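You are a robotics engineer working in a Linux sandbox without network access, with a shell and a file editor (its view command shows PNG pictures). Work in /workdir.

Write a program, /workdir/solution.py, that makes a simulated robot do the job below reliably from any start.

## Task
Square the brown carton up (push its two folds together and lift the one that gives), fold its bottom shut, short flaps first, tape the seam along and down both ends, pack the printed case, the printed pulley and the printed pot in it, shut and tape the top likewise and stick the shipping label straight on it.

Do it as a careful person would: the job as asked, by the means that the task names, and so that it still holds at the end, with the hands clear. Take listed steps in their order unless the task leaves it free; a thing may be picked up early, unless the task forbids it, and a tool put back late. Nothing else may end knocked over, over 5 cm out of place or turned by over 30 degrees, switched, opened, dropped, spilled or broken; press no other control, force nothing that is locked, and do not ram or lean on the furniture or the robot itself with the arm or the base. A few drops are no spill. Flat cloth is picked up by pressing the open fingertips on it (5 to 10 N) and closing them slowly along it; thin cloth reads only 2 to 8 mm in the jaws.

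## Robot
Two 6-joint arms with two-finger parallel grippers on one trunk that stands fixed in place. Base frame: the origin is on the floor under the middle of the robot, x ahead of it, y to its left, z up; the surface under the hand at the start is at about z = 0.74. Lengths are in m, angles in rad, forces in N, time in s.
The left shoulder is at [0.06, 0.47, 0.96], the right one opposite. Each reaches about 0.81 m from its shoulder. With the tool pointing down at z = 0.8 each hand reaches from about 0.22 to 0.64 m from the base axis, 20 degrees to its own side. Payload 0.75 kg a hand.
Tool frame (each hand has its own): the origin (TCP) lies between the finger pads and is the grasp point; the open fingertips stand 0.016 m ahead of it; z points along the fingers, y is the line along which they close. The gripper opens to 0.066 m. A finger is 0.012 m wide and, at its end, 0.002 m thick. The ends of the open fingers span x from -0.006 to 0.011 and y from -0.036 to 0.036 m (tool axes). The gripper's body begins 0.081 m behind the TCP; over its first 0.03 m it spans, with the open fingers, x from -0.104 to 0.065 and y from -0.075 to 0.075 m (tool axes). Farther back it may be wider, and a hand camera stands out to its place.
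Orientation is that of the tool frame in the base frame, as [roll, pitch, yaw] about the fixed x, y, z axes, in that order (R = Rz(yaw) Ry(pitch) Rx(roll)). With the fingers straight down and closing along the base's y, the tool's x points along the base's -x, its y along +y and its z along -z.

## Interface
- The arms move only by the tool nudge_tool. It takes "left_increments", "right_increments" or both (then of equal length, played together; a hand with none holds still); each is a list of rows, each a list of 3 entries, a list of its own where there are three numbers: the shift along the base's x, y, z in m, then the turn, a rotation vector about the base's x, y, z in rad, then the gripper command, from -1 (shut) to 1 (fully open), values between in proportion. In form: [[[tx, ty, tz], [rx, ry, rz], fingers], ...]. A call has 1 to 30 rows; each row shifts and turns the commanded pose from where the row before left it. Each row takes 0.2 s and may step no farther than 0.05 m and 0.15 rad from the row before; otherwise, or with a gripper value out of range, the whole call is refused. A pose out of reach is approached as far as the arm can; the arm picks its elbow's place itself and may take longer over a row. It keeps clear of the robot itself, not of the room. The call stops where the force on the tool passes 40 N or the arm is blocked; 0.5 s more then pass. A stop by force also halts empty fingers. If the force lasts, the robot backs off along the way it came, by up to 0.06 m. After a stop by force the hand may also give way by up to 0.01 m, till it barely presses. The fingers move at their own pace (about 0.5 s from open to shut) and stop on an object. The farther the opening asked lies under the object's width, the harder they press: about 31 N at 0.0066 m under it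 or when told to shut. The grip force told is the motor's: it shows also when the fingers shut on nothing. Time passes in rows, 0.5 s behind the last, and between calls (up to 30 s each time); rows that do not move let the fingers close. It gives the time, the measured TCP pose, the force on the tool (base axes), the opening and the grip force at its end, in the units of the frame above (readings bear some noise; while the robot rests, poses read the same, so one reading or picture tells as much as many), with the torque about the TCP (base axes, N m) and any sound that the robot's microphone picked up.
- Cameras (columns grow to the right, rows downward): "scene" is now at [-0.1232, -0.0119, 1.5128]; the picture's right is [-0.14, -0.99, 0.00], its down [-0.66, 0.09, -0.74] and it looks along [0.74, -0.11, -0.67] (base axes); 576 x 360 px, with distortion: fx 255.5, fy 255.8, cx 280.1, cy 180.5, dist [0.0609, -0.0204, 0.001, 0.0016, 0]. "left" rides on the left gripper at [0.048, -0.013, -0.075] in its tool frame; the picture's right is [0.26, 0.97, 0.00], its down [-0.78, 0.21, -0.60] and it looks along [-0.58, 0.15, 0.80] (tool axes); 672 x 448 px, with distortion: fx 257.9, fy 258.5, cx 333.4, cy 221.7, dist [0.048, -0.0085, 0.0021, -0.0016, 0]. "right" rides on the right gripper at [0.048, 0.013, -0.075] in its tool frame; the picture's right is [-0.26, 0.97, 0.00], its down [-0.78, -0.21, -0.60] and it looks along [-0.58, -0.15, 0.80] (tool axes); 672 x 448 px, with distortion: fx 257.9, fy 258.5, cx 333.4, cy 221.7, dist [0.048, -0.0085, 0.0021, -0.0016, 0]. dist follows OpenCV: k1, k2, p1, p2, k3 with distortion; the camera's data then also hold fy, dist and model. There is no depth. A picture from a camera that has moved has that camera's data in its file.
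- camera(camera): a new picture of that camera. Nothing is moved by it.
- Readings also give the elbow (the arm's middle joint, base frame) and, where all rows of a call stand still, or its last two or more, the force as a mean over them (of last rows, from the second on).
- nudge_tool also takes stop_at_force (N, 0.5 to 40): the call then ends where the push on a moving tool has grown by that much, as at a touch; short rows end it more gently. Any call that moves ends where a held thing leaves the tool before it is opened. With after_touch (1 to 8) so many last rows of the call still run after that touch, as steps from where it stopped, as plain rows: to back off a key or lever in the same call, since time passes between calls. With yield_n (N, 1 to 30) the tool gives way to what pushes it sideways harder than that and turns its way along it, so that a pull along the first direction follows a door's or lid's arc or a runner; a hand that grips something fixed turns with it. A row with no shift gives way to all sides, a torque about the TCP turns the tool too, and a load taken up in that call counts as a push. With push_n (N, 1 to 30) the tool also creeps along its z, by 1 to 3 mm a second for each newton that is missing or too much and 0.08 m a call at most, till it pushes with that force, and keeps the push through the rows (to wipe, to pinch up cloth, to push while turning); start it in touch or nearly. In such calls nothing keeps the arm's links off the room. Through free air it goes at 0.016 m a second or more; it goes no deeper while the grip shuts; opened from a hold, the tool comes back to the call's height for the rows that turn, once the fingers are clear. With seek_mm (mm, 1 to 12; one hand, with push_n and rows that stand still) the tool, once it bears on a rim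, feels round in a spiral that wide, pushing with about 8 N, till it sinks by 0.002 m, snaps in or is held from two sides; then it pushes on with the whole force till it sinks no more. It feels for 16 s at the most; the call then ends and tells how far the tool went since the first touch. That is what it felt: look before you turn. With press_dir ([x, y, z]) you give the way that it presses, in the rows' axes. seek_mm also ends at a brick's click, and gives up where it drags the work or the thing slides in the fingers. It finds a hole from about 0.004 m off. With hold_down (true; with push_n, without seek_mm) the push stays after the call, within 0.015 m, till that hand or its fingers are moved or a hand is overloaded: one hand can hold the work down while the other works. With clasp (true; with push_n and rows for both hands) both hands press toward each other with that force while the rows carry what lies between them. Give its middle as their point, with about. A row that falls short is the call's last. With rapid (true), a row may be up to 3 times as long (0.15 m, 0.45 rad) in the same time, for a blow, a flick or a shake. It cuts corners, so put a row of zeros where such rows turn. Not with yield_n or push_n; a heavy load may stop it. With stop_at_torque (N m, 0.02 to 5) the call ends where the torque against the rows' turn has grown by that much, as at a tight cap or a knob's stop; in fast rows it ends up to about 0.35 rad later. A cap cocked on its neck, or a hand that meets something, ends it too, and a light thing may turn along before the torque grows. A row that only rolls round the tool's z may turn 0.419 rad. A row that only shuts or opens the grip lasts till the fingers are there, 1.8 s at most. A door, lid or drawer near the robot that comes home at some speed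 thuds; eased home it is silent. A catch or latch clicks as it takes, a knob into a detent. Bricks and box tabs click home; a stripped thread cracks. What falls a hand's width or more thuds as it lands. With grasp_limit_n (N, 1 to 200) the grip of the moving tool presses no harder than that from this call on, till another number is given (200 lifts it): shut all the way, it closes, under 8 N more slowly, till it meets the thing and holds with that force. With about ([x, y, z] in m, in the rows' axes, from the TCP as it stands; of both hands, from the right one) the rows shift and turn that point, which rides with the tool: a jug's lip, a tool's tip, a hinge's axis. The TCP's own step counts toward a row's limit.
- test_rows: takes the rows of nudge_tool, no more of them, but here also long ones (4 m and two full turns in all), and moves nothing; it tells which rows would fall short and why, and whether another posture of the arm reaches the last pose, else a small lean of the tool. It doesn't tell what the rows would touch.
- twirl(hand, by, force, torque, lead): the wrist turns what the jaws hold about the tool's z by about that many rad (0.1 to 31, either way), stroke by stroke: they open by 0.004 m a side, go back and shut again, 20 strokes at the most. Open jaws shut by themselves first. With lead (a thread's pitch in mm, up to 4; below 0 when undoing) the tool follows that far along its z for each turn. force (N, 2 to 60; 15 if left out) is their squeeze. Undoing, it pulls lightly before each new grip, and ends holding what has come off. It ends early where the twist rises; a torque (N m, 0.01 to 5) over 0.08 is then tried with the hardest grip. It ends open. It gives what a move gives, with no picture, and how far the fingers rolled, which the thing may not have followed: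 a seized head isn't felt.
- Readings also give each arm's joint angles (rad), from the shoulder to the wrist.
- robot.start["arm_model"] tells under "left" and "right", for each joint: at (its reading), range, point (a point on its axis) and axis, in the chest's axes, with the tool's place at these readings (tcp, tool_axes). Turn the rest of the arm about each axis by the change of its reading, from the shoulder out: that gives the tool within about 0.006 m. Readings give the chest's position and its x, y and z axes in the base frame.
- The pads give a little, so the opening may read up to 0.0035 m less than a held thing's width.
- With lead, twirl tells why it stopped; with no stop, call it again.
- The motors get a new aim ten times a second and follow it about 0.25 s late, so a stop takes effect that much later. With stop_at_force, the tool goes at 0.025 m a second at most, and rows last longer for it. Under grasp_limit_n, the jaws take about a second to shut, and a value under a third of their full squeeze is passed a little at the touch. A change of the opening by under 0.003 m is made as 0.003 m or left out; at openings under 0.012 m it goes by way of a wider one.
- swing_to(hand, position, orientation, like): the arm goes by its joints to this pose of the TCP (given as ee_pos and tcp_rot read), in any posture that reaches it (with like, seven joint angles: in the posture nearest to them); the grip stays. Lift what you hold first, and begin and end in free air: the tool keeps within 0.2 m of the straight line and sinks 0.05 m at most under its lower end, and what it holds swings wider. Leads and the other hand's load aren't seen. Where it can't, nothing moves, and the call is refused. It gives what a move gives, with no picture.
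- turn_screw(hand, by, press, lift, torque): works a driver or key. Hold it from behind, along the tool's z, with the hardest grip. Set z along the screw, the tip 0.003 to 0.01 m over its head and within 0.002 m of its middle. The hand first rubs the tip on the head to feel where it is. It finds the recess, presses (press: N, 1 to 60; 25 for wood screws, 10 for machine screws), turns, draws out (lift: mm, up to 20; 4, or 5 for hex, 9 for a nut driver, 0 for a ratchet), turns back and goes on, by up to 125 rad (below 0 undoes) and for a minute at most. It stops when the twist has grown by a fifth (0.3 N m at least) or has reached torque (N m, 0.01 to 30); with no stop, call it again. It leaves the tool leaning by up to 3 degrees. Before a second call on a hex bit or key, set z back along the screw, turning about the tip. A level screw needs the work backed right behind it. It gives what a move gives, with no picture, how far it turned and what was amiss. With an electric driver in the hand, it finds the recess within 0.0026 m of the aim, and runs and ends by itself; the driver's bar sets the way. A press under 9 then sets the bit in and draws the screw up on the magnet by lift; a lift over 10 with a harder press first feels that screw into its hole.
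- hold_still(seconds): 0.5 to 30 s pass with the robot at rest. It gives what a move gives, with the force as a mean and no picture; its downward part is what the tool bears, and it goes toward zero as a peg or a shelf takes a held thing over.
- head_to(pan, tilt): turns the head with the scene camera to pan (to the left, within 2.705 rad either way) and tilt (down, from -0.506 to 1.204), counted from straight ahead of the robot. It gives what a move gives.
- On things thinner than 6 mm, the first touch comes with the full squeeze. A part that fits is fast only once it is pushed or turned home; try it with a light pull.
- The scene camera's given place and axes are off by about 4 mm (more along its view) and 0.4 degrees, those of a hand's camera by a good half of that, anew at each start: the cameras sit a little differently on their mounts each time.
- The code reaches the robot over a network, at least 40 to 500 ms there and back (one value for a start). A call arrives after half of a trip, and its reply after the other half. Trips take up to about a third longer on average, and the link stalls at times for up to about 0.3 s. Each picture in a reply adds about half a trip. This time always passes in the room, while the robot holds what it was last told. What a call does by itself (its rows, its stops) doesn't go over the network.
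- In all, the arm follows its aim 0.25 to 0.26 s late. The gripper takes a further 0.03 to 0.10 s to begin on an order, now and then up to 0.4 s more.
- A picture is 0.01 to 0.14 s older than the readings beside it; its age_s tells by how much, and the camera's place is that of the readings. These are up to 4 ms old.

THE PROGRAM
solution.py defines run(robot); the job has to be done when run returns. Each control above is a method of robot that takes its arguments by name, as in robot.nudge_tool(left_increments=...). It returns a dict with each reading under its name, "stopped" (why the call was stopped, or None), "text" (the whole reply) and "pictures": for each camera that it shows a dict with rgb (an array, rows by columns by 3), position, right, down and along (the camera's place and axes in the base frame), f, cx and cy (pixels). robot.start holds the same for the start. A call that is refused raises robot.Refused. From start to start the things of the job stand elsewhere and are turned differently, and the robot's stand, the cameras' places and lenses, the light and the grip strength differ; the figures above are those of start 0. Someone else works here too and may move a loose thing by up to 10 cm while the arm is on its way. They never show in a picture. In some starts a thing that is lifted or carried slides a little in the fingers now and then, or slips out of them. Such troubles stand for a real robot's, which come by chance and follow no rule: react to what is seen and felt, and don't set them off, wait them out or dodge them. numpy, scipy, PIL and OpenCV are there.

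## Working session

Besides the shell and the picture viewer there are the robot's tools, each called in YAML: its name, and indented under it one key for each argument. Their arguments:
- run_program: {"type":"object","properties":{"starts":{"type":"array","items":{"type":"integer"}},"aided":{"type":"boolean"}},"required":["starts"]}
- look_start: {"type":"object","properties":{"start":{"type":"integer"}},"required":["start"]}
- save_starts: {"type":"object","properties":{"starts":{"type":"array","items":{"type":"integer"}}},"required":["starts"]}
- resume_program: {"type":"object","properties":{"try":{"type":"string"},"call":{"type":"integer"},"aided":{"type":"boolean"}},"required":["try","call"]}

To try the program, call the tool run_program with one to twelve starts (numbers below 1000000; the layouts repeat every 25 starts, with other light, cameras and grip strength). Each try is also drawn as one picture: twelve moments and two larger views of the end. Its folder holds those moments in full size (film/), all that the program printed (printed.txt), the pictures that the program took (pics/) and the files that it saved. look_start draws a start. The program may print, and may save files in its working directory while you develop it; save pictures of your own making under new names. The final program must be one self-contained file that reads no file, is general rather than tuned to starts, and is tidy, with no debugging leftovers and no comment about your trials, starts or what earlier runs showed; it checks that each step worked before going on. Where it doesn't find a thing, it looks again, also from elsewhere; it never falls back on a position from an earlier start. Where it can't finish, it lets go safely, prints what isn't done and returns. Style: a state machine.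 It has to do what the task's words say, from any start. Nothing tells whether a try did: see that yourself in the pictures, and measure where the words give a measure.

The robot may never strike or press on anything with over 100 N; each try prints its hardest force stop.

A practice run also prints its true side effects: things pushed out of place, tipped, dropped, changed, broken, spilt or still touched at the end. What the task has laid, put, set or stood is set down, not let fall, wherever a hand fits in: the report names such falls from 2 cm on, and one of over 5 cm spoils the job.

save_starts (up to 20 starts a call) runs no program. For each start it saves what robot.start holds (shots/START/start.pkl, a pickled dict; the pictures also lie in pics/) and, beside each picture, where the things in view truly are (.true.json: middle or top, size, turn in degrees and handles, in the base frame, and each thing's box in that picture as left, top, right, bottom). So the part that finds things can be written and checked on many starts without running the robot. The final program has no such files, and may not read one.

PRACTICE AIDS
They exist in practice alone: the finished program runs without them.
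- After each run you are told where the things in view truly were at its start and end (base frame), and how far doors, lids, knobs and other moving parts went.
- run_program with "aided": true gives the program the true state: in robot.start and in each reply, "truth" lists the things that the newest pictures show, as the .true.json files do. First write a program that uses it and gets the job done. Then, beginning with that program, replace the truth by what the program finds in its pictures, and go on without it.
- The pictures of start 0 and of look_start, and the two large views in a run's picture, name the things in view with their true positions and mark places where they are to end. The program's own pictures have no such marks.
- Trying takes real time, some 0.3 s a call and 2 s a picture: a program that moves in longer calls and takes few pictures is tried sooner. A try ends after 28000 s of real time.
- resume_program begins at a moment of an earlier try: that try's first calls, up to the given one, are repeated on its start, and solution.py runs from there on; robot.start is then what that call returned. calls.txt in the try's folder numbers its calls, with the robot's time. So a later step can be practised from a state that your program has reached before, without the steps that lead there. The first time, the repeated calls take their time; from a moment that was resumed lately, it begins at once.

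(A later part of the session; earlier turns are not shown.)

```bash
cd /workdir; cat src/g_paths.py; cat dev/hooks.py
```

```text
# ---------------------------------------------------------------- paths of the hands

def side(hand):
    return 1 if hand == "left" else -1


def from_shoulder(hand, point):
    return unit((point - vec(0.06, 0.47 * side(hand), 0)) * LEVEL)


def looking(place, target, roll):
    """Tool pose that puts the hand's camera at a place, with a point in the free part of its picture."""
    R = axes(target - place, -heading(roll)) @ about_y(rad(16))
    return place - R @ vec(0.048, 0, -0.075), R


def drag_paths(stops, height=0.012):
    """Shut fingertips on the flat carton, as it goes through these places."""
    paths = {}
    for h in HANDS:
        points = [c.foot - 0.09 * side(h) * c.u + height * Z for c in stops]
        paths[h] = [tip_at(p, tilted(from_shoulder(h, p), np.clip(250 * (norm(
            (p - vec(0.06, 0.47 * side(h), 0)) * LEVEL) - 0.47), 12, 45))) for p in points]
    return paths


def opened(carton, slide, shear=90):
    """The lying carton at a stage of its opening. It slides to the right, which makes room on its left."""
    along = [slide * np.interp(s, (20, 80), (0, 1)) + 0.075 * np.cos(rad(s)) for s in (carton.shear, shear)]
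    return carton.but(place=carton.centre + (along[1] - along[0]) * carton.u, shear=shear)


def fold_poses(carton, slide, shear, gap=0.0, lift=0.0):
    """Open fingers at the two folds of the opening carton, so far off them and over them.

    The flat carton gives only if it is pushed at the height of its creases. Later the right fingers'
    sides bear on their fold from above, so that they can go on alone once the walls stand upright.
    """
    u, a = carton.u, rad(shear)
    left_fold = opened(carton, slide, shear).foot - (0.11 + 0.075 * np.cos(a)) * u
    right_fold = left_fold + (0.22 + 0.15 * np.cos(a) + 0.002 * np.sin(a)) * u + (0.0027 + 0.153 * np.sin(a)) * Z
    lean = np.interp(shear, (45, 85), (20, 44))
    depth = np.interp(shear, (25, 45, 85), (0, 0.008, 0.014))
    return {"left": tip_at(left_fold - gap * u + (lift + 0.01 * np.sin(rad(lean))) * Z,
                           tilted(u, lean), vec(-0.001, 0, 0.016)),
            "right": tip_at(right_fold + gap * u + lift * Z, tilted(-u, np.interp(shear, (20, 45, 85), (24, 5, -12))),
                            vec(-0.001 - 0.21 * depth, 0, 0.016 - depth))}


def stand_frames(tube, goal):
    """Middle and axes of the carton while it is lifted and turned bottom up."""
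    frames = []
    for angle, height in ((0, 0.0785), (16, 0.135), (35, 0.18), (60, 0.18), (92, 0.16), (92, 0.12)):
        f = np.clip((angle - 16) / 74, 0, 1)
        frames.append((tube.foot + (goal.foot - tube.foot) * f + height * Z,
                       about_z(wrap(goal.yaw - tube.yaw) * f) @ turn(tube.u, -rad(angle)) @ tube.R))
    return frames


def stand_path(tube, goal):
    """The left hand takes the upper bottom flap of the lying carton, and stands the carton up by it."""
    a = rad(50)
    held = axes(vec(np.sin(a), np.cos(a), 0), vec(np.cos(a), -np.sin(a), 0))
    grasp = vec(0.075 * np.cos(rad(tube.shear)), -0.098, 0.075 * np.sin(rad(tube.shear)) + 0.002)
    path = [tip_at(middle + R @ grasp, R @ held, vec(0.004, 0, 0.008)) for middle, R in stand_frames(tube, goal)]
    path[0] = tip_at(tube.centre + tube.R @ grasp, path[1][1], vec(0.004, 0, 0.008))
    back = -0.075 * tube.R @ held[:, 2]
    return [shifted(path[0], back + 0.08 * Z), shifted(path[0], back + 0.012 * Z)] + path


def short_flap_paths(carton):
    """The inner fingertip of each open hand bends a short flap in, until the hand straddles flap and wall."""
    hinge, paths = carton.centre + Carton.SHORT_HINGE * Z, {h: [] for h in HANDS}
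    for h, (inward, height) in itertools.product(HANDS, (
            (-0.035, 0.1), (-0.025, 0.062), (0, 0.06), (0.026, 0.048), (0.04, 0.025), (0.042, 0), (0.035, -0.03))):
        out, late = -side(h) * carton.u, np.interp(inward, (-0.025, 0.026), (0, 1))
        lean = -0.21 * out + 0.1 * carton.n if h == "left" else -0.21 * late * out + (0.45 - 0.21 * late) * carton.n
        R = axes(lean - Z, carton.n)
        inner = vec(0.004, -0.034 * np.sign(R[:, 1] @ out), 0.016)
        paths[h].append(tip_at(hinge + (0.11 - inward) * out + height * Z, R, inner))
    return paths


def over_lid(carton, way, lean, *places):
    """Poses with the fingertips at places along the lid, across it and over it.

    The tool leans toward a direction that is counted from the carton's length.
    """
    R = tilted(heading(carton.yaw + rad(way)), lean)
    return [tip_at(carton.lid + np.array(place) @ np.array([carton.u, carton.n, Z]), R) for place in places]


def long_flap_paths(carton):
    """The right hand backs the carton up while the left folds the far flap; then the right folds the near
    one, and the left takes over both with open fingers."""
    return [("right", over_lid(carton, 90, 38, (-0.02, -0.12, 0.11), (-0.02, -0.12, 0.026), (-0.02, -0.083, 0.026))),
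            ("left", over_lid(carton, -18, 40, (-0.04, 0.125, 0.12), (-0.04, 0.125, 0.056), (-0.04, 0.048, 0.054),
                              (-0.04, 0.02, 0.042), (-0.04, 0.012, 0.026), (-0.04, 0.024, 0))),
            ("right", over_lid(carton, 90, 38, (-0.02, -0.115, 0.026), (0, -0.115, 0.06), (0, -0.058, 0.058),
                               (0, -0.032, 0.044), (0, -0.023, 0.026), (0, -0.03, 0),
                               (0, -0.03, 0.04), (0, -0.12, 0.1))),
            ("left", over_lid(carton, -18, 40, (-0.04, 0.038, 0.076))
             + over_lid(carton, 0, 35, (-0.09, 0.004, 0.076), (-0.09, 0.002, 0)))]


class Hold:
    """How the tape gun sits in the right hand: its nose sinks as it is lifted."""
    GRASP = vec(-0.061, -0.016, -0.003)
    WEIGHT, GIVE = 4.5, 0.13                        # N, and rad for each N m about the roll's axis

    def __init__(self, pivot=37, roller=None):
        self.pivot = pivot
        self.R = about_y(-rad(pivot)) * (1, -1, -1)
        self.middle = self.R @ (0.025 * X - self.GRASP)
        self.roller = self.R @ (ROLLER - self.GRASP) if roller is None else roller

    def pose(self, carton, place, lean, steer=0.0, force=np.zeros(3)):
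        """The roller at a place on the carton's track, the handle leaning ahead.

        The pads give, so the hand turns farther than the gun when the roller presses.
        """
        G = about_z(-steer) @ axes(-carton.n, -Z * np.cos(rad(lean)) + carton.u * np.sin(rad(lean)))
        p, R = tip_at(carton.lid + carton.track @ place, G @ self.R.T, self.roller)
        torque = np.cross(R @ self.roller, force) + np.cross(R @ self.middle, self.WEIGHT * Z)
        return p, turn(carton.n, self.GIVE * torque @ carton.n) @ R


def gun_path(gun, roll=0, pivot=35):
    """From over the lying gun down to its handle, and up again while its nose stays on the table.

    The wrist is near one end of its roll; `roll` tells which, if that is settled.
    """
    middle, yaw = gun
    grasp = middle + about_z(yaw) @ Hold.GRASP
    askew = wrap(yaw - bearing(from_shoulder("right", grasp)))
    roll = np.copysign(1, roll or askew)
    way = heading(yaw - askew + roll * max(roll * askew, rad(11)))
    R = axes(-Z, way)
    path = [(grasp + height * Z, R) for height in (0.13, 0.045, 0)]
    for angle in (12, 25, pivot, pivot + 10, pivot + 20):
        a = rad(angle)
        path.append((grasp + (0.214 * np.sin(a) + 0.026 * (np.cos(a) - 1)) * Z,
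                     turn(np.cross(Z, way), rad(max(0, angle - pivot))) @ R))
    return path + [shifted(path[-1], 0.13 * Z)]


def swung(first, last, way):
    """From one pose to another by a turn round the vertical, to the left (1) or to the right (-1)."""
    angle = way * (way * (bearing(last[1][:, 1]) - bearing(first[1][:, 1])) % (2 * np.pi))
    poses = [between(first, (last[0], about_z(-angle) @ last[1]), f) for f in np.linspace(0, 1, 16)]
    return [(first[0] + (p - first[0]) * f, about_z(angle * f) @ R) for f, (p, R) in zip(np.linspace(0, 1, 16), poses)]


def clasping(middle, A, lean, gap=0.0):
    """Open fingertips of both hands on the long walls of the carton, whose axes are A.

    The tips hold only while they stand nearly square on the card.
    """
    poses = {}
    for h, roll in zip(HANDS, (163, 25)):
        out, line = side(h) * Y, about_y(rad(roll)) @ X
        z = np.cross(out, line) * np.sin(rad(lean)) - out * np.cos(rad(lean))
        poses[h] = tip_at(middle + A @ ((Carton.WIDTH / 2 + Carton.BOARD + gap) * out - 0.02 * Z),
                          A @ axes(z, np.cross(line, z)))
    return poses


def turning_frames(start, goal):
    """Middle and axes of the carton, and the hands' lean, while it is turned over in the air."""
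    high = vec(0.385, -0.01, 0.98)
    stages = ([(start.centre + height * Z, start.yaw, 0, -12) for height in (0, 0.06)]
              + [(high, rad(-15), 45 * k, 4 * k - 8) for k in range(5)]
              + [(goal.centre + height * Z, goal.yaw, 180, 12) for height in (0.08, 0.015, -0.002)])
    return [(middle, about_z(yaw) @ about_y(-rad(angle)), lean) for middle, yaw, angle, lean in stages]


def turning_paths(start, goal):
    frames = turning_frames(start, goal)
    (a, A, first), (b, B, last) = frames[0], frames[-1]
    poses = ([clasping(a + 0.1 * Z, A, first - 20, 0.025), clasping(a, A, first, 0.015)]
             + [clasping(*frame) for frame in frames]
             + [clasping(b + 0.005 * Z, B, last, 0.015), clasping(b + 0.13 * Z, B, last + 25, 0.03)])
    return {h: [pose[h] for pose in poses] for h in HANDS}


def holding(name, foot, way, lean, sign):
    """The left hand on a part whose foot is at a point. The pot is taken by its wall, to this side of it."""
    return tip_at(foot + (PART_SIZES[name][2] - 0.012) * Z, tilted(way, lean),
                  vec(0.004, 0.023 * sign * (name == "pot"), 0.006))


def picking_path(name, place, way, lean, sign):
    foot = place * LEVEL + PART_FOOT * Z
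    return [holding(name, foot + height * Z - back * way, way, lean, sign)
            for height, back in ((0.19, 0.03), (0.09, 0.02), (0.04, 0.005), (0, 0))]


# Places along and across the carton, near its middle, where the short flaps do not sweep.
SLOTS = {"case": (0, 0.03), "pulley": (-0.028, -0.035), "pot": (0.028, -0.035)}


def packing_path(carton, name, sign):
    """The gripper is too broad to go in upright: it leans, and sets the part down by the wall it points at."""
    along, across = SLOTS[name] * vec(1, sign)
    path = []
    for f, height, roll in ((0.2, 0.21, 16), (0.6, 0.17, 10), (1, 0.11, 0), (1, 0.017, 0)):
        p, R = holding(name, carton.foot + f * (along * carton.u + across * carton.n) + height * Z,
                       np.sign(across) * carton.n, 25, sign)
        path.append((p, turn(carton.n, -rad(roll)) @ R))
    return path


def towing_paths(stops):
    """The left hand pinches the left short flap of the standing carton, as that goes through these places."""
    return {"left": [tip_at(c.centre - 0.112 * c.u + (Carton.SHORT_HINGE + Carton.FLAP - 0.024) * Z,
                            tilted(-c.n, 10)) for c in stops]}


def beside_path(carton):
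    """The left hand makes way for the tape gun, and holds the lid down next to the seam."""
    return (over_lid(carton, 0, 35, (-0.095, 0.002, 0.03), (-0.115, 0.05, 0.07), (-0.09, 0.12, 0.07))
            + over_lid(carton, -50, 50, (-0.01, 0.09, 0.04), (-0.01, 0.055, 0.025), (-0.01, 0.055, 0)))


END = Carton.LENGTH / 2 + Carton.BOARD
# The roller's way: its place on the track, and the lean of the gun.
TAPE_WAY = (((-0.15, 0, 0.035), 0), ((-0.15, 0, -0.045), -2), ((-0.125, 0, 0.02), -2), ((0.035, 0, 0.012), 8),
            ((0.08, 0, 0.012), 47), ((0.13, 0, 0.012), 47), ((0.15, 0, -0.05), 47), ((0.15, 0, 0.09), 30))


# ---------------------------------------------------------------- plans
# A plan gives the points of the room that a piece of work takes up, and its (hand, path) pairs.

def shape(*cartons):
    return np.vstack([carton.edges(0.04)[0] for carton in cartons])


def opening(carton, slide):
    shears = [carton.shear] + [s for s in (20, 45, 65, 85, 110, 135) if s > carton.shear]
    stages = [(carton.shear, 0.025, 0.09), (carton.shear, 0.025)] + [(s,) for s in shears]
    poses = [fold_poses(carton, slide, *stage) for stage in stages]
    tube = opened(carton, slide)
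    return (shape(*(opened(carton, slide, shear) for shear in shears)),
            [("left", [pose["left"] for pose in poses[:-2]]), ("right", [pose["right"] for pose in poses]),
             ("left", stand_path(tube, tube)[:4])])


def closing(carton, _):
    roller = carton.lid + np.array([(a, b, -0.068) for a in (-0.16, 0.14, 0.17) for b in (-0.035, 0.035)]) @ (
        np.array([carton.u, carton.n, Z]))
    moves = [("right", [Hold().pose(carton, *stage) for stage in TAPE_WAY]), ("left", beside_path(carton))]
    moves += list(short_flap_paths(carton).items()) + long_flap_paths(carton)
    return np.vstack([shape(carton), roller]), moves + (clasp(carton, _)[1] if carton.up < 0 else [])


def clasp(carton, _):
    paths = turning_paths(carton, carton)
    return shape(carton), [(h, paths[h][:4] if carton.up < 0 else paths[h][-5:]) for h in HANDS]


def packing(carton, sign):
    return shape(carton), [("left", packing_path(carton, name, sign)) for name in SLOTS]

# ======== development hooks (not part of the final program)
import pickle, os, time
from PIL import Image
np.set_printoptions(precision=3, suppress=True, linewidth=200)
class Spy:
    def __init__(s, robot, n=0):
        s.r=robot; s.start=robot.start; s.n=n; s.Refused=robot.Refused; s.T={}; s.seen=set(); s.last=robot.start; s.note(robot.start)
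    def note(s,r):
        for t in r.get('truth',[]) or []: s.T[t['name'].replace('brown carton ','')]=t
        if r.get('truth') is not None: s.seen={t['name'].replace('brown carton ','') for t in r['truth']}
        if 'left_ee_pos' in r: s.last=r
    def __getattr__(s,name):
        f=getattr(s.r,name)
        def call(**k):
            try: r=f(**k)
            except s.Refused as e: print('  REFUSED',name,e); raise
            s.n+=1; s.note(r)
            for l in r['text'].split('\n'):
                if name!='camera' and l and not l.startswith(('heard: rip','left_','right_','time_s','chest','head pan','left joints','right joints','stopped in','stops so far')): print(f'  #{s.n}>>',l[:200])
            if name=='camera':
                c=k['camera']; p=r['pictures'][c]; f_=f'{s.n:03d}_{c[0]}'
                Image.fromarray(p['rgb']).save(f_+'.png')
                pickle.dump(dict(pic=p,truth=r.get('truth'),T=s.T,r={k:v for k,v in s.last.items() if k not in('pictures','truth','text','arm_model')}),open(f_+'.pkl','wb'))
            return r
        return call
def true_carton(T,seen=None):
    """centre, R, shear"""
    S={k:v for k,v in T.items() if seen is None or k in seen}
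    th=S['left wall']['now'] if 'left wall' in S else 180-S['back wall']['now'] if 'back wall' in S else S['right wall']['now'] if 'right wall' in S else 90
    e=vec(np.cos(rad(th)),0,np.sin(rad(th))); P=[];Q=[];D=[];E=[]; f=-0.075*e
    M={'front':(f,0.0505,-X),'back':(f+0.15*e,0.0505,X),'left':(f+0.075*e-0.11*X,0.0465,e),'right':(f+0.075*e+0.11*X,0.0465,-e)}
    for s_,(p,hv,ax) in M.items():
        for n,sg in (('bottom',-1),('top',1)):
            t=S.get(f'{s_} {n} flap')
            if t: P.append(p+sg*hv*Y); Q.append(t['pivot']); D.append(-sg*ax); E.append(t['axis'])
    if len(P)<2: return None
    for n in ('left wall','back wall'):
        if n in S: D.append(-Y); E.append(S[n]['axis'])
    P,Q,D,E=map(np.array,(P,Q,D,E))
    R=Rotation.align_vectors(np.vstack([Q-Q.mean(0),0.05*E]),np.vstack([P-P.mean(0),0.05*D]))[0].as_matrix()
    return Q.mean(0)-R@P.mean(0),R,th
def mm(v): return (1e3*np.asarray(v)).round().astype(int)
START=int(os.getcwd().split('start')[-1].split('_')[0]) if 'start' in os.getcwd() else -1
def fmt(x):
    if isinstance(x,(float,np.floating)): return f'{x:.3g}'
    if isinstance(x,np.ndarray): return str(mm(x))
    if isinstance(x,dict) and 'centre' in x: return f"T{mm(x['centre'])}y{x['yaw']:.0f}t{x['tilt']}"
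    if isinstance(x,Carton): return f'C{mm(x.centre)[:2]}y{deg(x.yaw):.0f}s{x.shear:.0f}'
    return str(x)
def truth_line(j):
    r=j.body.robot; t=true_carton(r.T,r.seen)
    if not t: return ''
    c,R,th=t; o=f' T:{mm(c)} y{deg(bearing(R[:,0])):.0f} s{th:.0f} u_z{R[2,0]:.2f} v_z{R[2,1]:.2f}'
    for n in ('bottom','top'):
        a=[r.T[k]['now'] if k in r.seen else None for k in [f'{s} {n} flap' for s in('left','right','front','back')]]
        if any(x and abs(x)>4 for x in a): o+=' '+n[0].upper()+'/'.join('?' if x is None else f'{x:.0f}' for x in a)
    return o
def note(j,*what):
    b=j.body; print(f'#{b.robot.n}',*map(fmt,what),truth_line(j) if what[-1] is not None else '')
Job.note=note
def feel(j,tag,hs=HANDS):
    b=j.body; j.note(tag,*[f'{h[0]}:lag{mm(b.lag(h))} F{b.force(h).round().astype(int)}' for h in hs])
_picture=Body.picture
def picture(b,camera):
    v=_picture(b,camera); f=f'{b.robot.n:03d}_{camera[0]}.pkl'; d=pickle.load(open(f,'rb')); d['pose']=v.p,v.R; d['gains']=b.gains.get(camera,1.0); pickle.dump(d,open(f,'wb')); return v
Body.picture=picture
def checkpoint(j,state):
    r=j.body.robot; j.body.robot=None; pickle.dump((state,r.n,r.T,dump(j)),open(f'ck_{r.n}.pkl','wb')); j.body.robot=r; print(f'== #{r.n} t={r.last["time_s"]:.0f} {state}')
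def dump(o):
    if type(o).__name__ in ('Job','Body','Arm','Room','Carton','View','Hold'): return ('obj',type(o).__name__,dump(o.__dict__))
    if isinstance(o,dict): return {k:dump(v) for k,v in o.items() if k not in('truth','arm_model')}
    if isinstance(o,(list,tuple)): return type(o)(dump(v) for v in o)
    return o
def undump(o):
    if isinstance(o,tuple) and len(o)==3 and isinstance(o[0],str) and o[0]=='obj':
        x=object.__new__(globals()[o[1]]); x.__dict__.update(undump(o[2])); return x
    if isinstance(o,dict): return {k:undump(v) for k,v in o.items()}
    if isinstance(o,(list,tuple)): return type(o)(undump(v) for v in o)
    return o
def begin(robot,resume=None):
    spy=Spy(robot); j=Job(spy); state='survey'
    if resume:
        state,spy.n,T,d=pickle.load(open(f'/workdir/runs/{resume[0]}/ck_{resume[1]}.pkl','rb')); spy.T={**T,**spy.T}
        old=undump(d)
        for h,a in old.body.arms.items():
            for k,v in j.body.arms[h].__dict__.items():
                if k not in a.__dict__ or (k=='load' and not isinstance(a.load,tuple)): setattr(a,k,v)
        if old.carton: old.carton=old.carton.but()
        old.body.robot=spy; j.body.__dict__.update(old.body.__dict__); old.body=j.body; j.__dict__.update(old.__dict__)
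    return j,state
def steps(j,state,until=None):
    while state and state!=until:
        state=getattr(j,state)(); checkpoint(j,state)
    return state
_take=Body.take
def take(b,reply):
    _take(b,reply)
    with open('log.pkl','ab') as f:
        for h,a in b.arms.items():
            if a.sent is not None and not reply.get('stopped'): pickle.dump((h,a.sent,a.q-a.offset,reply[h+'_ft_force'],reply[h+'_moment'],a.way),f)
Body.take=take

def true_gun(j):
    G=j.body.robot.T['red tape gun']; c=vec(*G['centre']); d=vec(*G['handles'][0])-c
    gy=-j.body.where('right')[1][:,1]
    R1=Rotation.align_vectors([unit(d),0.01*gy],[unit([-0.094,-0.016,0]),0.01*Y])[0].as_matrix()
    C=[turn(d,a)@R1 for a in rad(np.arange(-20,20,0.5))]
    k=np.argmin([abs(deg(np.arccos(R[2,2]))-G['tilt'])+0.03*abs(i*0.5-20) for i,R in enumerate(C)])
    return c,C[k]
def gshow(j,tag,snap=True):
    b=j.body; r=b.robot
    if snap: b.picture('scene')
    o=f'#{r.n} {tag}'; tc=true_carton(r.T,r.seen); p,R=b.where('right'); K=j.carton
    m=p+R@j.hold.roller-K.lid; g0=b.goal('right'); g=g0[0]+g0[1]@j.hold.roller-K.lid; B=np.array([-K.u,K.n,Z])
    if snap: o+=f' goal{mm(B@g)} read{mm(B@m)}'
    if tc and 'red tape gun' in r.seen:
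        c,Rc,th=tc; u=unit(Rc[:,0]*LEVEL); u=u*np.sign(u@K.u); n=np.cross(Z,u); g,G=true_gun(j); x=g+G@ROLLER-c-0.054*Z; gi=G.T@R[:,2]
        o+=f" true{mm([-x@u,x@n,x[2]])} lean{deg(np.arctan2(G[:,0]@u,-G[2,0])):.0f} side{deg(np.arcsin(G[2,2])):.0f} yaw{deg(np.arcsin(G[:,2]@u)):.0f} piv{deg(np.arctan2(gi[0],-gi[2])):.0f}"+(f" C{mm(B@(c-K.centre))[:2]}y{deg(wrap(bearing(u)-K.yaw)):.0f}" if snap else '')
    print(o,*b.heard); b.heard=[]
def cshow(j,tag):
    b=j.body; r=b.robot; b.picture('scene'); t=true_carton(r.T,r.seen); o=f'#{r.n} {tag} span{j.span():.3f}'
    if t:
        c,R,th=t; o+=f' c{mm(c)} y{deg(bearing(R[:,0])):.0f} uz{R[2,0]:.2f} wz{R[2,2]:.2f} s{th:.0f}'
        for h in HANDS:
            p,S=b.where(h); o+=f' {h[0]}:'+''.join(str(mm(R.T@(p+S@vec(0.004,y,0.016)-c))) for y in (-0.034,0.034))+f'F{(R.T@b.force(h)).round().astype(int)}'
    print(o)
def resync(j,n):
    b=j.body; b.take(b.robot.start); b.robot.n=n
    for a in b.arms.values(): a.goal=a.q; a.push=np.zeros(3); a.way=np.zeros(6); a.sent=a.pose(a.q-a.offset)
def true_roller(j):
    r=j.body.robot; c,Rc,th=true_carton(r.T,r.seen); u=unit(Rc[:,0]*LEVEL); u=u*np.sign(u@j.carton.u); n=np.cross(Z,u); g,G=true_gun(j); x=g+G@ROLLER-c-0.054*Z
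    return vec(-x@u,x@n,x[2])
def centre_roller(j,gain=0.6):
    e=true_roller(j)[1]; j.hold.roller=j.hold.roller+gain*e*j.body.goal('right')[1].T@j.carton.n
```

```bash
cd /workdir; sed -n 1,270p src/h_job.py
```

```text
# ---------------------------------------------------------------- the job

# Camera place, the point on the table it looks at (y toward the hand's own side), and roll.
SURVEY = (((0.30, 0.38, 1.08), (0.42, 0.36), 0.0), ((0.44, 0.38, 1.05), (0.55, 0.32), -0.3),
          ((0.44, 0.24, 1.08), (0.44, 0.34), 0.8), ((0.48, 0.32, 1.06), (0.50, 0.18), -1.3),
          ((0.47, 0.17, 1.06), (0.62, 0.08), -0.4), ((0.41, 0.12, 1.06), (0.45, -0.12), -1.3),
          ((0.28, 0.14, 1.07), (0.38, 0.10), 0.1), ((0.30, 0.24, 1.10), (0.55, 0.16), -0.1))


class Job:
    def __init__(self, robot):
        self.body = Body(robot)
        self.room = Room()
        self.carton = None
        self.parts = {}
        self.gun = self.label = None
        self.unpacked, self.slot_side = list(SLOTS), 1

    def rest_posture(self, hand):
        pose = vec(0.33, 0.45 * side(hand), 1.16), tilted(X, 25)
        return self.body.arms[hand].solve(pose, 1)

    def rest(self, *hands):
        self.body.go(**{h: self.rest_posture(h) for h in hands or HANDS})

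    def survey(self):
        body = self.body
        for h in HANDS:
            body.swing(h, self.rest_posture(h))
        body.take(body.robot.head_to(pan=0, tilt=0.85))
        views = []
        for stops in zip(SURVEY, SURVEY[4:] + SURVEY[:4]):
            body.go(**{h: looking(vec(*place) * (1, side(h), 1), vec(x, y * side(h), TABLE), roll * side(h))
                       for h, (place, (x, y), roll) in zip(HANDS, stops)})
            views += [(h, body.picture(h)) for h in HANDS]
        self.rest()
        scene = body.picture("scene")
        for camera in HANDS + ("scene",):
            body.gains[camera] = balance([view for h, view in views + [("scene", scene)] if h == camera])
        counts = calibrate(body.arms, views)
        rough, strength = find_flat_carton(scene)
        self.carton, fine = locate([view for _, view in views], rough, 0.018, 3)
        R = about_z(self.carton.yaw - rough.yaw)
        body.head = scene.p, scene.R = self.carton.centre + R @ (scene.p - rough.centre), R @ scene.R
        self.note("survey", counts, strength, fine, self.carton.centre - rough.centre)
        self.room.front, back = table_limits(scene)
        self.room.put("leaflet", vec(back + 0.1, 0, 0), 0, (0.2, 1.2), 1.0)
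        self.note_things(scene)
        return "place_flat"

    def note_things(self, scene):
        self.gun = find_gun(scene)
        self.parts = {name: find_part(scene, name) for name in PART_SIZES}
        self.label = find_feeder(scene)[:2]
        middle, yaw = self.gun
        self.room.put("gun handle", middle + about_z(yaw) @ HANDLE, yaw, (0.125, 0.03), TABLE + 0.045)
        self.room.put("gun roll", middle + about_z(yaw) @ HUB, yaw, (0.1, 0.1), TABLE + 0.058)
        self.room.put("gun roller", middle + about_z(yaw) @ ROLLER, yaw, (0.04, 0.04), TABLE + 0.058)
        middle, yaw = self.label
        self.room.put("feeder", middle + 0.026 * heading(yaw), yaw, (0.12, 0.12), FEEDER_TOP)
        self.room.put("label", middle, yaw, LABEL_SIZE, FEEDER_TOP)
        row = [place for place, _ in self.parts.values()]
        self.room.put("board", np.mean(row, 0), bearing(row[0] - row[2]), (0.3, 0.13), PART_FOOT)
        for name, (middle, yaw) in self.parts.items():
            self.room.put(name, middle, yaw, PART_SIZES[name], PART_FOOT + PART_SIZES[name][2])

    def reach(self, moves, shifts=np.zeros((1, 3))):
        """1 where the arms can follow these (hand, path) pairs with ease, below 0 where not at all."""
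        ease = np.ones(len(shifts))
        for hand, path in moves:
            left = ease > -0.3
            ease[left] = np.minimum(ease[left], self.body.arms[hand].margins(path, shifts[left]).max(0) / 0.2)
        return ease

    def choose_place(self, plan, near, yaws, options=(None,), check=lambda carton: 1):
        """The best place for a piece of work, as near to a given one as is easy: (carton, option, ease)."""
        places = grid(vec(0.44, -0.02, 0), X, Y, (0.24, 0.36), 0.01).reshape(-1, 3)
        found = []
        for yaw, (rank, option) in itertools.product([near.yaw, *rad(yaws)], enumerate(options)):
            carton = near.but(yaw=yaw)
            points, moves = plan(carton, option)
            away = np.vstack([places - near.foot * LEVEL, np.zeros(3)])
            on_table = (points[:, 0].min() + np.ptp(points[:, 0]) / 4 + away[:, 0] - self.room.front) / 0.03
            ease = np.minimum(self.reach(moves, away), on_table)
            away, ease = away[ease > -0.25], ease[ease > -0.25]
            points = np.vstack([points] + [gripper_points(path) for _, path in moves])
            ease = np.minimum(ease, self.room.clearance(points, away) / 0.015)
            way = norm(away, axis=1) + 0.15 * abs(wrap(yaw - near.yaw))
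            price = 1.5 * way + 0.15 * (way > 0) + 0.03 * rank
            found += [(ease[k], price[k], carton.centre + away[k], yaw, option) for k in np.flatnonzero(ease > -0.4)]
        best, most = None, -np.inf
        for ease, price, place, yaw, option in sorted(found, key=lambda f: f[1] - f[0])[:400]:
            if ease - price > most:
                carton = near.but(place=place, yaw=yaw)
                ease = min(ease, check(carton))
                if ease > -0.4 and ease - price > most:
                    best, most = (carton, option, ease), ease - price
        if not best:
            raise Failed("there is no place for the carton within reach")
        return best

    def drag_way(self, goal):
        """The places that the carton passes on its way to a goal, and the ease of that way."""
        now = self.carton
        if norm(goal.centre - now.centre) < 1e-6 and goal.yaw == now.yaw:
            return [], 1
        ways, paths = [], towing_paths if now.up else drag_paths
        for aside in (np.zeros(3), -0.03 * X, 0.04 * Y - 0.02 * X, 0.04 * Y, -0.03 * Y):
            stops = [now.but(place=now.centre + (goal.centre - now.centre) * f + aside * min(1, 4 * f, 4 - 4 * f),
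                             yaw=now.yaw + wrap(goal.yaw - now.yaw) * f) for f in np.linspace(0, 1, 9)]
            ease = min(1, self.room.clearance(np.vstack([c.outline() for c in stops[1:]])) / 0.01 + 0.7)
            ways.append((stops, min(ease, *self.reach(paths(stops).items())) if ease > 0 else ease))
            if ways[-1][1] >= 1:
                break
        return strongest(ways)

    def plan_opening(self):
        return self.choose_place(opening, self.carton, np.arange(-125, -80, 6), (0.1, 0.07, 0.13),
                                 lambda flat: self.drag_way(flat)[1])

    def plan_closing(self, near):
        return self.choose_place(closing, near, np.arange(-45, -9, 5))

    def plan_packing(self, near):
        return self.choose_place(packing, near, np.arange(-65, 0, 10), (1, -1),
                                 lambda carton: min(self.pick_way(name, carton)[1] for name in self.unpacked) + 0.5)

    def pick_way(self, name, carton):
        """The best way for the left hand to lean at a part, as (direction, degrees), and its ease."""
        place, yaw = self.parts[name]
        if name != "case":
            yaw = bearing(from_shoulder("left", place))
        room = self.room.beside(carton)
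        best = None, -np.inf
        for angle, lean in itertools.product((0, 180) if name == "case" else (0, 30, -30, 60, -60, 90, -90), (25, 15, 35)):
            way, price = (heading(yaw + rad(angle)), lean), abs(lean - 25) / 30
            if 1 - price > best[1]:
                path = picking_path(name, place, *way, self.slot_side)
                ease = min(room.clearance(gripper_points(path), but=(name, "board")) / 0.01,
                           *self.reach([("left", path)]))
                best = strongest([best, (way, ease - price)])
        return best

    def see_carton(self, guess=None, reach=0.03, swing=10, shears=(0,)):
        carton, strength = locate([self.body.picture("scene")], guess or self.carton, reach, swing, shears)
        self.note("see", carton, strength)
        self.carton = carton
        return carton

    def place_flat(self):
        body = self.body
        goal, self.slide, _ = self.plan_opening()
        stops = self.drag_way(goal)[0]
        self.note("goal", goal, self.slide)
        if not stops:
            return "open_up"
        above, on = drag_paths(stops, 0.04), drag_paths(stops, 0.003)
        body.go(grip=dict(left=-1, right=-1), **{h: [shifted(above[h][0], 0.06 * Z)] + on[h] for h in HANDS})
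        body.move(**{h: above[h][0] for h in HANDS})
        body.settle(*HANDS)
        body.move(**{h: on[h][0] for h in HANDS}, step=0.012)
        body.move(**on, step=0.012)
        body.move(**{h: [above[h][-1], shifted(above[h][-1], 0.1 * Z + 0.08 * side(h) * Y)] for h in HANDS})
        self.see_carton(goal)
        return "open_up"

    def open_up(self):
        """Pushes the folds together, lifts the right one, and goes well past square, for the card springs back."""
        body, u = self.body, self.carton.u
        carton = self.carton.but(place=self.carton.centre - 0.012 * u)
        rise = dict(left=0.0, right=0.0)

        def poses(hand, *stages):
            return [shifted(fold_poses(carton, self.slide, *stage)[hand], rise[hand] * Z) for stage in stages]

        def height(hand, stage):
            return (body.where(hand)[0] - poses(hand, stage)[0][0])[2]

        now = carton.shear
        body.go(grip=dict(left=0.2, right=0.2), **dict(opening(carton, self.slide)[1][:2]))
        body.move(left=poses("left", (now, 0, 0.025)), right=poses("right", (now, 0.04, 0.025)))
        body.settle(*HANDS)
        body.move(left=poses("left", (now, 0, 0.004)), right=poses("right", (now, 0.04)), step=0.006)
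        body.touch(*HANDS[:1 + (now < 8)])
        rise["left"] = height("left", (now,))
        feel(self, "touch")
        if now < 8:
            rise["right"] = height("right", (now,)) + 0.004
            print(rise)
            for gap in (0.03, 0.022, 0.014):
                body.move(right=poses("right", (now, gap)), step=0.005)
                arm = body.arms["right"]
                feel(self, gap, ["right"])
                arm.trim = arm.trim + 0.6 * (arm.goal - arm.q) * (gap > 0.02)
        body.move(right=poses("right", (now, -0.004)), step=0.008)
        feel(self, "in")
        if now < 15:
            for force in (11, 14, 17):
                body.press(left=5 * u - 2 * Z, right=-force * u)
                flat = self.span()
                feel(self, "press")
                body.move(right=poses("right", (10,), (20,)) + [shifted(
                    poses("right", (30,))[0], -self.slide / 6 * u)], step=0.008, push=dict(right=(2 - force) * u))
                feel(self, flat - self.span())
                if flat - self.span() > 0.006:
                    break
                body.move(right=poses("right", (5,)), step=0.015)
            else:
                raise Failed("the carton does not give")
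        rise["left"] += 0.001
        body.move(left=poses("left", (30,)), right=poses("right", (30,)), push=dict(left=7 * u))
        for shear, force, down in ((45, 7, 1), (65, 5, 1), (85, 4, 3)):
            if shear > now:
                body.move(**{h: poses(h, (shear,)) for h in HANDS}, step=0.012,
                          push=dict(left=(force + 2) * u, right=-force * u - down * Z))
                feel(self, shear)
        body.move(left=poses("left", (85, 0.03, 0.015), (85, 0.1, 0.1)), push=dict(left=0 * u))
        feel(self, "away")
        for shear in (100, 115, 125, 135):
            body.move(right=poses("right", (shear,)), step=0.012, push=dict(right=-2 * u - 3 * Z))
            feel(self, shear, ["right"])
        body.move(right=poses("right", (120,), (105,), (90,), (80, 0.01), (80, 0.03, 0.1)), step=0.015,
                  push=dict(right=0 * u))
        feel(self, "off", ["right"])
        self.rest()
        self.see_carton(opened(carton, self.slide, 85), 0.05, 12, (-20, -10, 0, 10))
        return "stand_up"

    def stand_up(self):
        body = self.body
        goal = self.plan_closing(Carton((0.39, -0.06), rad(-30), -1))[0]
        path = stand_path(self.carton, goal)
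        body.go(grip=dict(left=0.6), left=path)
        body.move(left=path[1])
        body.settle("left")
        feel(self, "before", ["left"])
        body.move(left=path[2], step=0.015)
        body.grip(left=-1)
        feel(self, body.width("left"), ["left"])
        if body.width("left") < 0.001:
            raise Failed("the flap is not in the fingers")
        for pose in path[3:]:
            body.move(left=pose, step=0.015, angle=0.08)
            feel(self, "lift", ["left"])
        body.grip(left=0)
        body.shift("left", 0.06 * Z)
        self.rest("left")
        self.see_carton(goal.but(shear=self.carton.shear), 0.04, 12, (-6, 0, 6))
        return "place_open"

    def place_open(self):
        """Tows the standing carton by a flap to where the next piece of work can be done."""
        body = self.body
        packs = self.carton.up > 0 and self.unpacked
        goal, self.slot_side, ease = (self.plan_packing if packs else self.plan_closing)(self.carton)
        stops = self.drag_way(goal)[0]
        self.note("goal", goal, ease)
        if stops:
            path = towing_paths(stops)["left"]
            body.go(grip=dict(left=1), left=[shifted(path[0], 0.1 * Z)] + path)
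            body.move(left=shifted(path[0], 0.045 * Z))
            body.settle("left")
            body.move(left=path[0], step=0.012)
            body.grip(left=-1)
            if body.width("left") < 0.001:
                raise Failed("the flap is not in the fingers")
            body.move(left=[shifted(pose, 0.003 * Z) for pose in path], step=0.015)
            body.grip(left=0)
```

```bash
cd /workdir; sed -n 271,520p src/h_job.py
```

```text
            body.shift("left", 0.08 * Z)
            self.rest("left")
            self.see_carton(goal)
        return "pack" if packs else "fold_short"

    def fold_short(self):
        """Folds the short flaps in and pinches them against their walls, so that they stay down."""
        body = self.body
        paths = short_flap_paths(self.carton)
        body.go(grip=dict(left=1, right=1), **paths)
        body.move(**{h: paths[h][1] for h in HANDS})
        body.settle(*HANDS)
        for k in (2, 4, 6):
            body.move(**{h: paths[h][k:k + 2] for h in HANDS}, step=0.012)
            feel(self, k)
        body.grip(left=-1, right=-1)
        feel(self, "%.4f %.4f" % (body.width("left"), body.width("right")))
        body.grip(left=1, right=1)
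        body.move(**{h: shifted(paths[h][-1], 0.13 * Z) for h in HANDS}, step=0.015)
        self.rest()
        self.see_carton(self.carton.folded(90, 0).but(shear=90), 0.03, 10, (-4, 0, 4))
        return "fold_long"

    def fold_long(self):
        body = self.body
        (_, stop), (_, far), (_, near), (_, both) = long_flap_paths(self.carton)
        body.go(grip=dict(left=-1, right=1), left=far + both, right=stop + near)
        body.move(left=far[1], right=stop[1])
        body.settle(*HANDS)
        body.move(right=stop[2], step=0.012)
        body.move(left=far[2:4], step=0.012)
        feel(self, "far")
        body.move(left=far[4:], step=0.012, push=dict(left=-9 * Z))
        feel(self, "far")
        body.move(right=near[:2])
        body.move(right=near[2], step=0.012, push=dict(left=-12 * Z - 4 * self.carton.n))
        body.move(right=near[3], step=0.012)
        feel(self, "near")
        body.move(right=near[4:6], step=0.012, push=dict(left=-9 * Z, right=-11 * Z))
        feel(self, "near")
        body.move(left=both[0], push=dict(left=0 * Z))
        body.move(left=both[1], grip=dict(left=1))
        body.move(left=both[2], step=0.012, push=dict(left=-14 * Z))
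        feel(self, "both")
        body.move(right=near[6:], push=dict(right=0 * Z))
        self.rest("right")
        feel(self, "held")
        self.see_carton(self.carton.folded(90, 90))
        return "take_gun"

    def take_gun(self):
        body, arm = self.body, self.body.arms["right"]
        self.gun = find_gun(body.picture("scene"))
        path = gun_path(self.gun)
        body.go(grip=dict(right=1), right=path)
        self.note("gun", self.gun[0], deg(self.gun[1]))
        self.gun = find_handle(body.picture("right"), self.gun[1])
        self.note("gun", self.gun[0], deg(self.gun[1]), body.robot.T["red tape gun"]["centre"], body.robot.T["red tape gun"]["yaw"])
        self.roll_side = np.sign(arm.goal[5])
        path = gun_path(self.gun, self.roll_side)
        body.move(right=path[1])
        body.settle("right")
        body.move(right=path[2], step=0.012)
        body.grip(right=-1)
        self.hold = Hold()
        for pose in path[3:]:
            arm.load = min(Hold.WEIGHT, arm.load[0] + 1.5), self.hold.middle
            body.move(right=pose, step=0.012)
        body.move(right=swung(path[-1], self.hold.pose(self.carton, *TAPE_WAY[0]), np.sign(arm.goal[5])))
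        return "aim_gun"

    def roll(self, along, height, lean, ahead=0.0, down=0.0, step=0.008):
        """Sends the roller to a place on the track, pressing ahead or down, and gives the place it got to.

        The next step makes up for what the arm lacks, and follows the surface that it presses on.
        """
        body, carton = self.body, self.carton
        body.arms["right"].point = self.hold.roller
        aim, force = vec(along, 0, height), vec(ahead, 0, -down)
        body.move(right=self.hold.pose(carton, aim + self.lack, lean, self.steer, carton.track @ force),
                  step=step, angle=0.05, push=dict(right=carton.track @ force))
        (p, R), (q, S) = body.where("right"), body.goal("right")
        off = (p - q + (R - S) @ self.hold.roller) @ carton.track
        place = aim + self.lack + off
        self.lack = np.clip(self.lack + 0.6 * np.where(np.abs(force) > 2, off, aim - place), -0.025, 0.025)
        gshow(self, f"{mm(aim)[::2]} at{mm(place)} lack{mm(self.lack)} st{deg(self.steer):.0f}", False)
        return place

    def sight_roller(self, place, reach=0.0):
        """How far the left hand's camera sees the roller from a place on the track, and the gun's tilt."""
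        near = self.carton.lid + self.carton.track @ (place + 0.008 * X)
        seen, tilt, score = find_roller(self.body.picture("left"), self.carton, near, reach)
        self.note("sight", (seen - near) @ self.carton.track, deg(tilt), score, None)
        if score < 0.3:
            raise Failed("the tape gun's roller is not where it should be")
        return seen - near, tilt

    def aim_gun(self):
        """Looks at the seam and at the gun, and puts right what is known of both."""
        body = self.body
        self.carton, score = find_seam(body.picture("left"), self.carton)
        self.note("seam", self.carton, score)
        self.lack, self.steer = np.zeros(3), 0.0
        for _ in range(4):
            place = self.roll(-0.15, 0.035, 0)
            off, tilt = self.sight_roller(place, 0.025)
            self.hold = Hold(self.hold.pivot - deg(tilt), self.hold.roller + off @ body.where("right")[1])
            if norm(off) < 0.003 and abs(tilt) < 0.025:
                break
        return "tape_first_half"

    def tape_first_half(self):
        """Up the far end, over its edge and along the seam. The roller runs like a wheel, so it is steered."""
        wall = -END - 0.012
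        self.roll(-0.15, -0.038, -2, step=0.02)
        self.roll(-0.145, -0.038, -2)
        for height in (-0.038, -0.034, -0.022, -0.01):
            held = self.roll(wall, height, -2, 3.2)[0]
        follow = self.lack[0]
        for height in np.arange(-0.004, 0.035, 0.004):
            self.lack[0] = follow
            place = self.roll(wall, height, -2, 3)
            if place[0] > held + 0.008 and height > 0:
                break
        else:
            raise Failed("the roller does not come over the edge")
        self.lack[0] = 0
        self.roll(-0.1, place[2], 0, 1.5)
        self.lack[2] = 0
        place = self.roll(-0.095, 0.012, 0, 0.5, 6)
        veer, expected = 0.0, None
        for along in (-0.07, -0.035, 0, 0.035, 0.035):
            aside = self.sight_roller(vec(place[0], 0, 0.012))[0] @ self.carton.n
            if expected is not None:
                veer = np.clip(veer + 0.4 * (aside - expected) / 0.035, -0.08, 0.08)
            self.steer = np.clip(-veer - aside / (0.05 if along > place[0] + 0.015 else 0.1), -0.14, 0.14)
            start, place = place, self.roll(along, 0.012, 4 + 100 * along * (along > -0.04), 0.5, 6)
            expected = aside + (self.steer + veer) * (place[0] - start[0])
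        return "tape_second_half"

    def tape_second_half(self):
        """The left hand makes way, and the roller goes on to the near end and down it."""
        body, carton = self.body, self.carton
        path = beside_path(carton)
        body.move(left=path[0], push=dict(left=0 * Z))
        body.move(left=path[1:-1], grip=dict(left=-1))
        body.move(left=path[-1], step=0.012, push=dict(left=-14 * Z))
        for along, lean in ((0.05, 22), (0.06, 36), (0.07, 47), (0.08, 47)):
            level = self.roll(along, 0.012, lean, 0.5, 7)[2]
        follow = self.lack[2]
        for along in np.arange(0.09, END + 0.045, 0.007):
            self.lack[2] = follow
            if self.roll(along, 0.012, 47, 0.5, 7)[2] < level - 0.006:
                break
        else:
            raise Failed("the roller does not go over the far edge")
        self.lack[::2], self.steer = 0, 0.0
        self.roll(END + 0.02, -0.024, 47)
        self.roll(END + 0.016, -0.024, 47)
        for height, force in ((-0.024, 2.5), (-0.022, 4.5), (-0.014, 4.5), (-0.03, 4.5), (-0.044, 4.5)):
            self.roll(END + 0.012, height, 47, -force)
        self.roll(END + 0.03, -0.044, 47)
        body.move(right=[self.hold.pose(carton, *stage) for stage in TAPE_WAY[-2:]], step=0.015)
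        gshow(self, "off")
        return "put_gun"

    def put_gun(self):
        body, arm, carton = self.body, self.body.arms["right"], self.carton
        body.move(left=over_lid(carton, -50, 50, (-0.01, 0.06, 0.03), (-0.03, 0.16, 0.12)), push=dict(left=0 * Z))
        self.rest("left")
        path = gun_path(self.gun, self.roll_side, self.hold.pivot)
        body.move(right=swung(path[-1], self.hold.pose(carton, (-0.15, 0, 0.07), 0), self.roll_side)[::-1])
        for pose in path[-2:1:-1]:
            body.move(right=pose, step=0.012)
            arm.load = max(0, arm.load[0] - 1), self.hold.middle
        body.grip(right=1)
        body.move(right=path[1::-1])
        self.rest("right")
        self.note("gun", *find_gun(body.picture("scene")))
        return "turn_over" if carton.up < 0 else "take_label"

    def span(self):
        """Distance between the fingertips of the two hands."""
        (p, R), (q, S) = map(self.body.where, HANDS)
        return norm(p + R @ TIP - q - S @ TIP)

    def turn_over(self):
        body = self.body
        start = self.see_carton()
        goal = self.plan_packing(Carton((0.39, 0.03), rad(-30), 1, 180 - start.shear, start.flaps))[0]
        goal = self.choose_place(clasp, goal, np.arange(-40, 11, 5))[0]
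        paths = turning_paths(start, goal)
        body.go(grip=dict(left=1, right=1), **paths)
        body.move(**{h: paths[h][1] for h in HANDS})
        body.settle(*HANDS)
        body.move(**{h: paths[h][2] for h in HANDS}, step=0.01)
        for middle, A, lean in turning_frames(start, goal):
            body.move(**clasping(middle, A, lean), step=0.015, angle=0.08,
                      push={h: -9 * side(h) * A[:, 1] for h in HANDS})
            cshow(self, lean)
        body.move(**{h: paths[h][-2] for h in HANDS}, step=0.006, push={h: 0 * Z for h in HANDS})
        body.move(**{h: paths[h][-1] for h in HANDS})
        self.rest()
        self.see_carton(goal, 0.04, 12, (-4, 0, 4))
        return "place_open"

    def pack(self):
        body, name = self.body, self.unpacked[0]
        self.parts[name] = find_part(body.picture("scene"), name) or self.parts[name]
        way = self.pick_way(name, self.carton)[0]
        path = picking_path(name, self.parts[name][0], *way, self.slot_side)
        wide = -0.05 if name == "pot" else 1
        body.go(grip=dict(left=wide), left=path)
        body.move(left=path[1])
        body.settle("left")
        self.note(name, self.parts[name][0], deg(self.parts[name][1]), way)
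        self.parts[name] = find_part(body.picture("left"), name)
        self.note(name, self.parts[name][0], deg(self.parts[name][1]), body.robot.T["printed " + name])
        way = self.pick_way(name, self.carton)[0]
        path = picking_path(name, self.parts[name][0], *way, self.slot_side)
        body.move(left=path[2])
        body.settle("left")
        body.move(left=path[3], step=0.01)
        body.picture("left")
        body.grip(left=-1)
        body.picture("left")
        self.note(body.width("left"), body.robot.T["printed " + name])
        body.move(left=shifted(path[3], 0.03 * Z), step=0.015)
        body.move(left=path[1::-1])
        path = packing_path(self.carton, name, self.slot_side)
        body.go(left=path)
        body.settle("left")
        body.move(left=path[1:], step=0.015)
        body.picture("left")
        self.note(body.width("left"), body.lag("left"), body.robot.T["printed " + name])
        body.grip(left=min(wide + 0.0, 1) if name != "pot" else -0.4)
        body.move(left=path[-2::-1], step=0.02)
        body.picture("left")
        self.note(body.robot.T["printed " + name])
        self.unpacked.remove(name)
        del self.room.boxes[name]
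        self.rest("left")
        self.see_carton()
        return "pack" if self.unpacked else "place_open"

    def note(self, *what):
        pass
```

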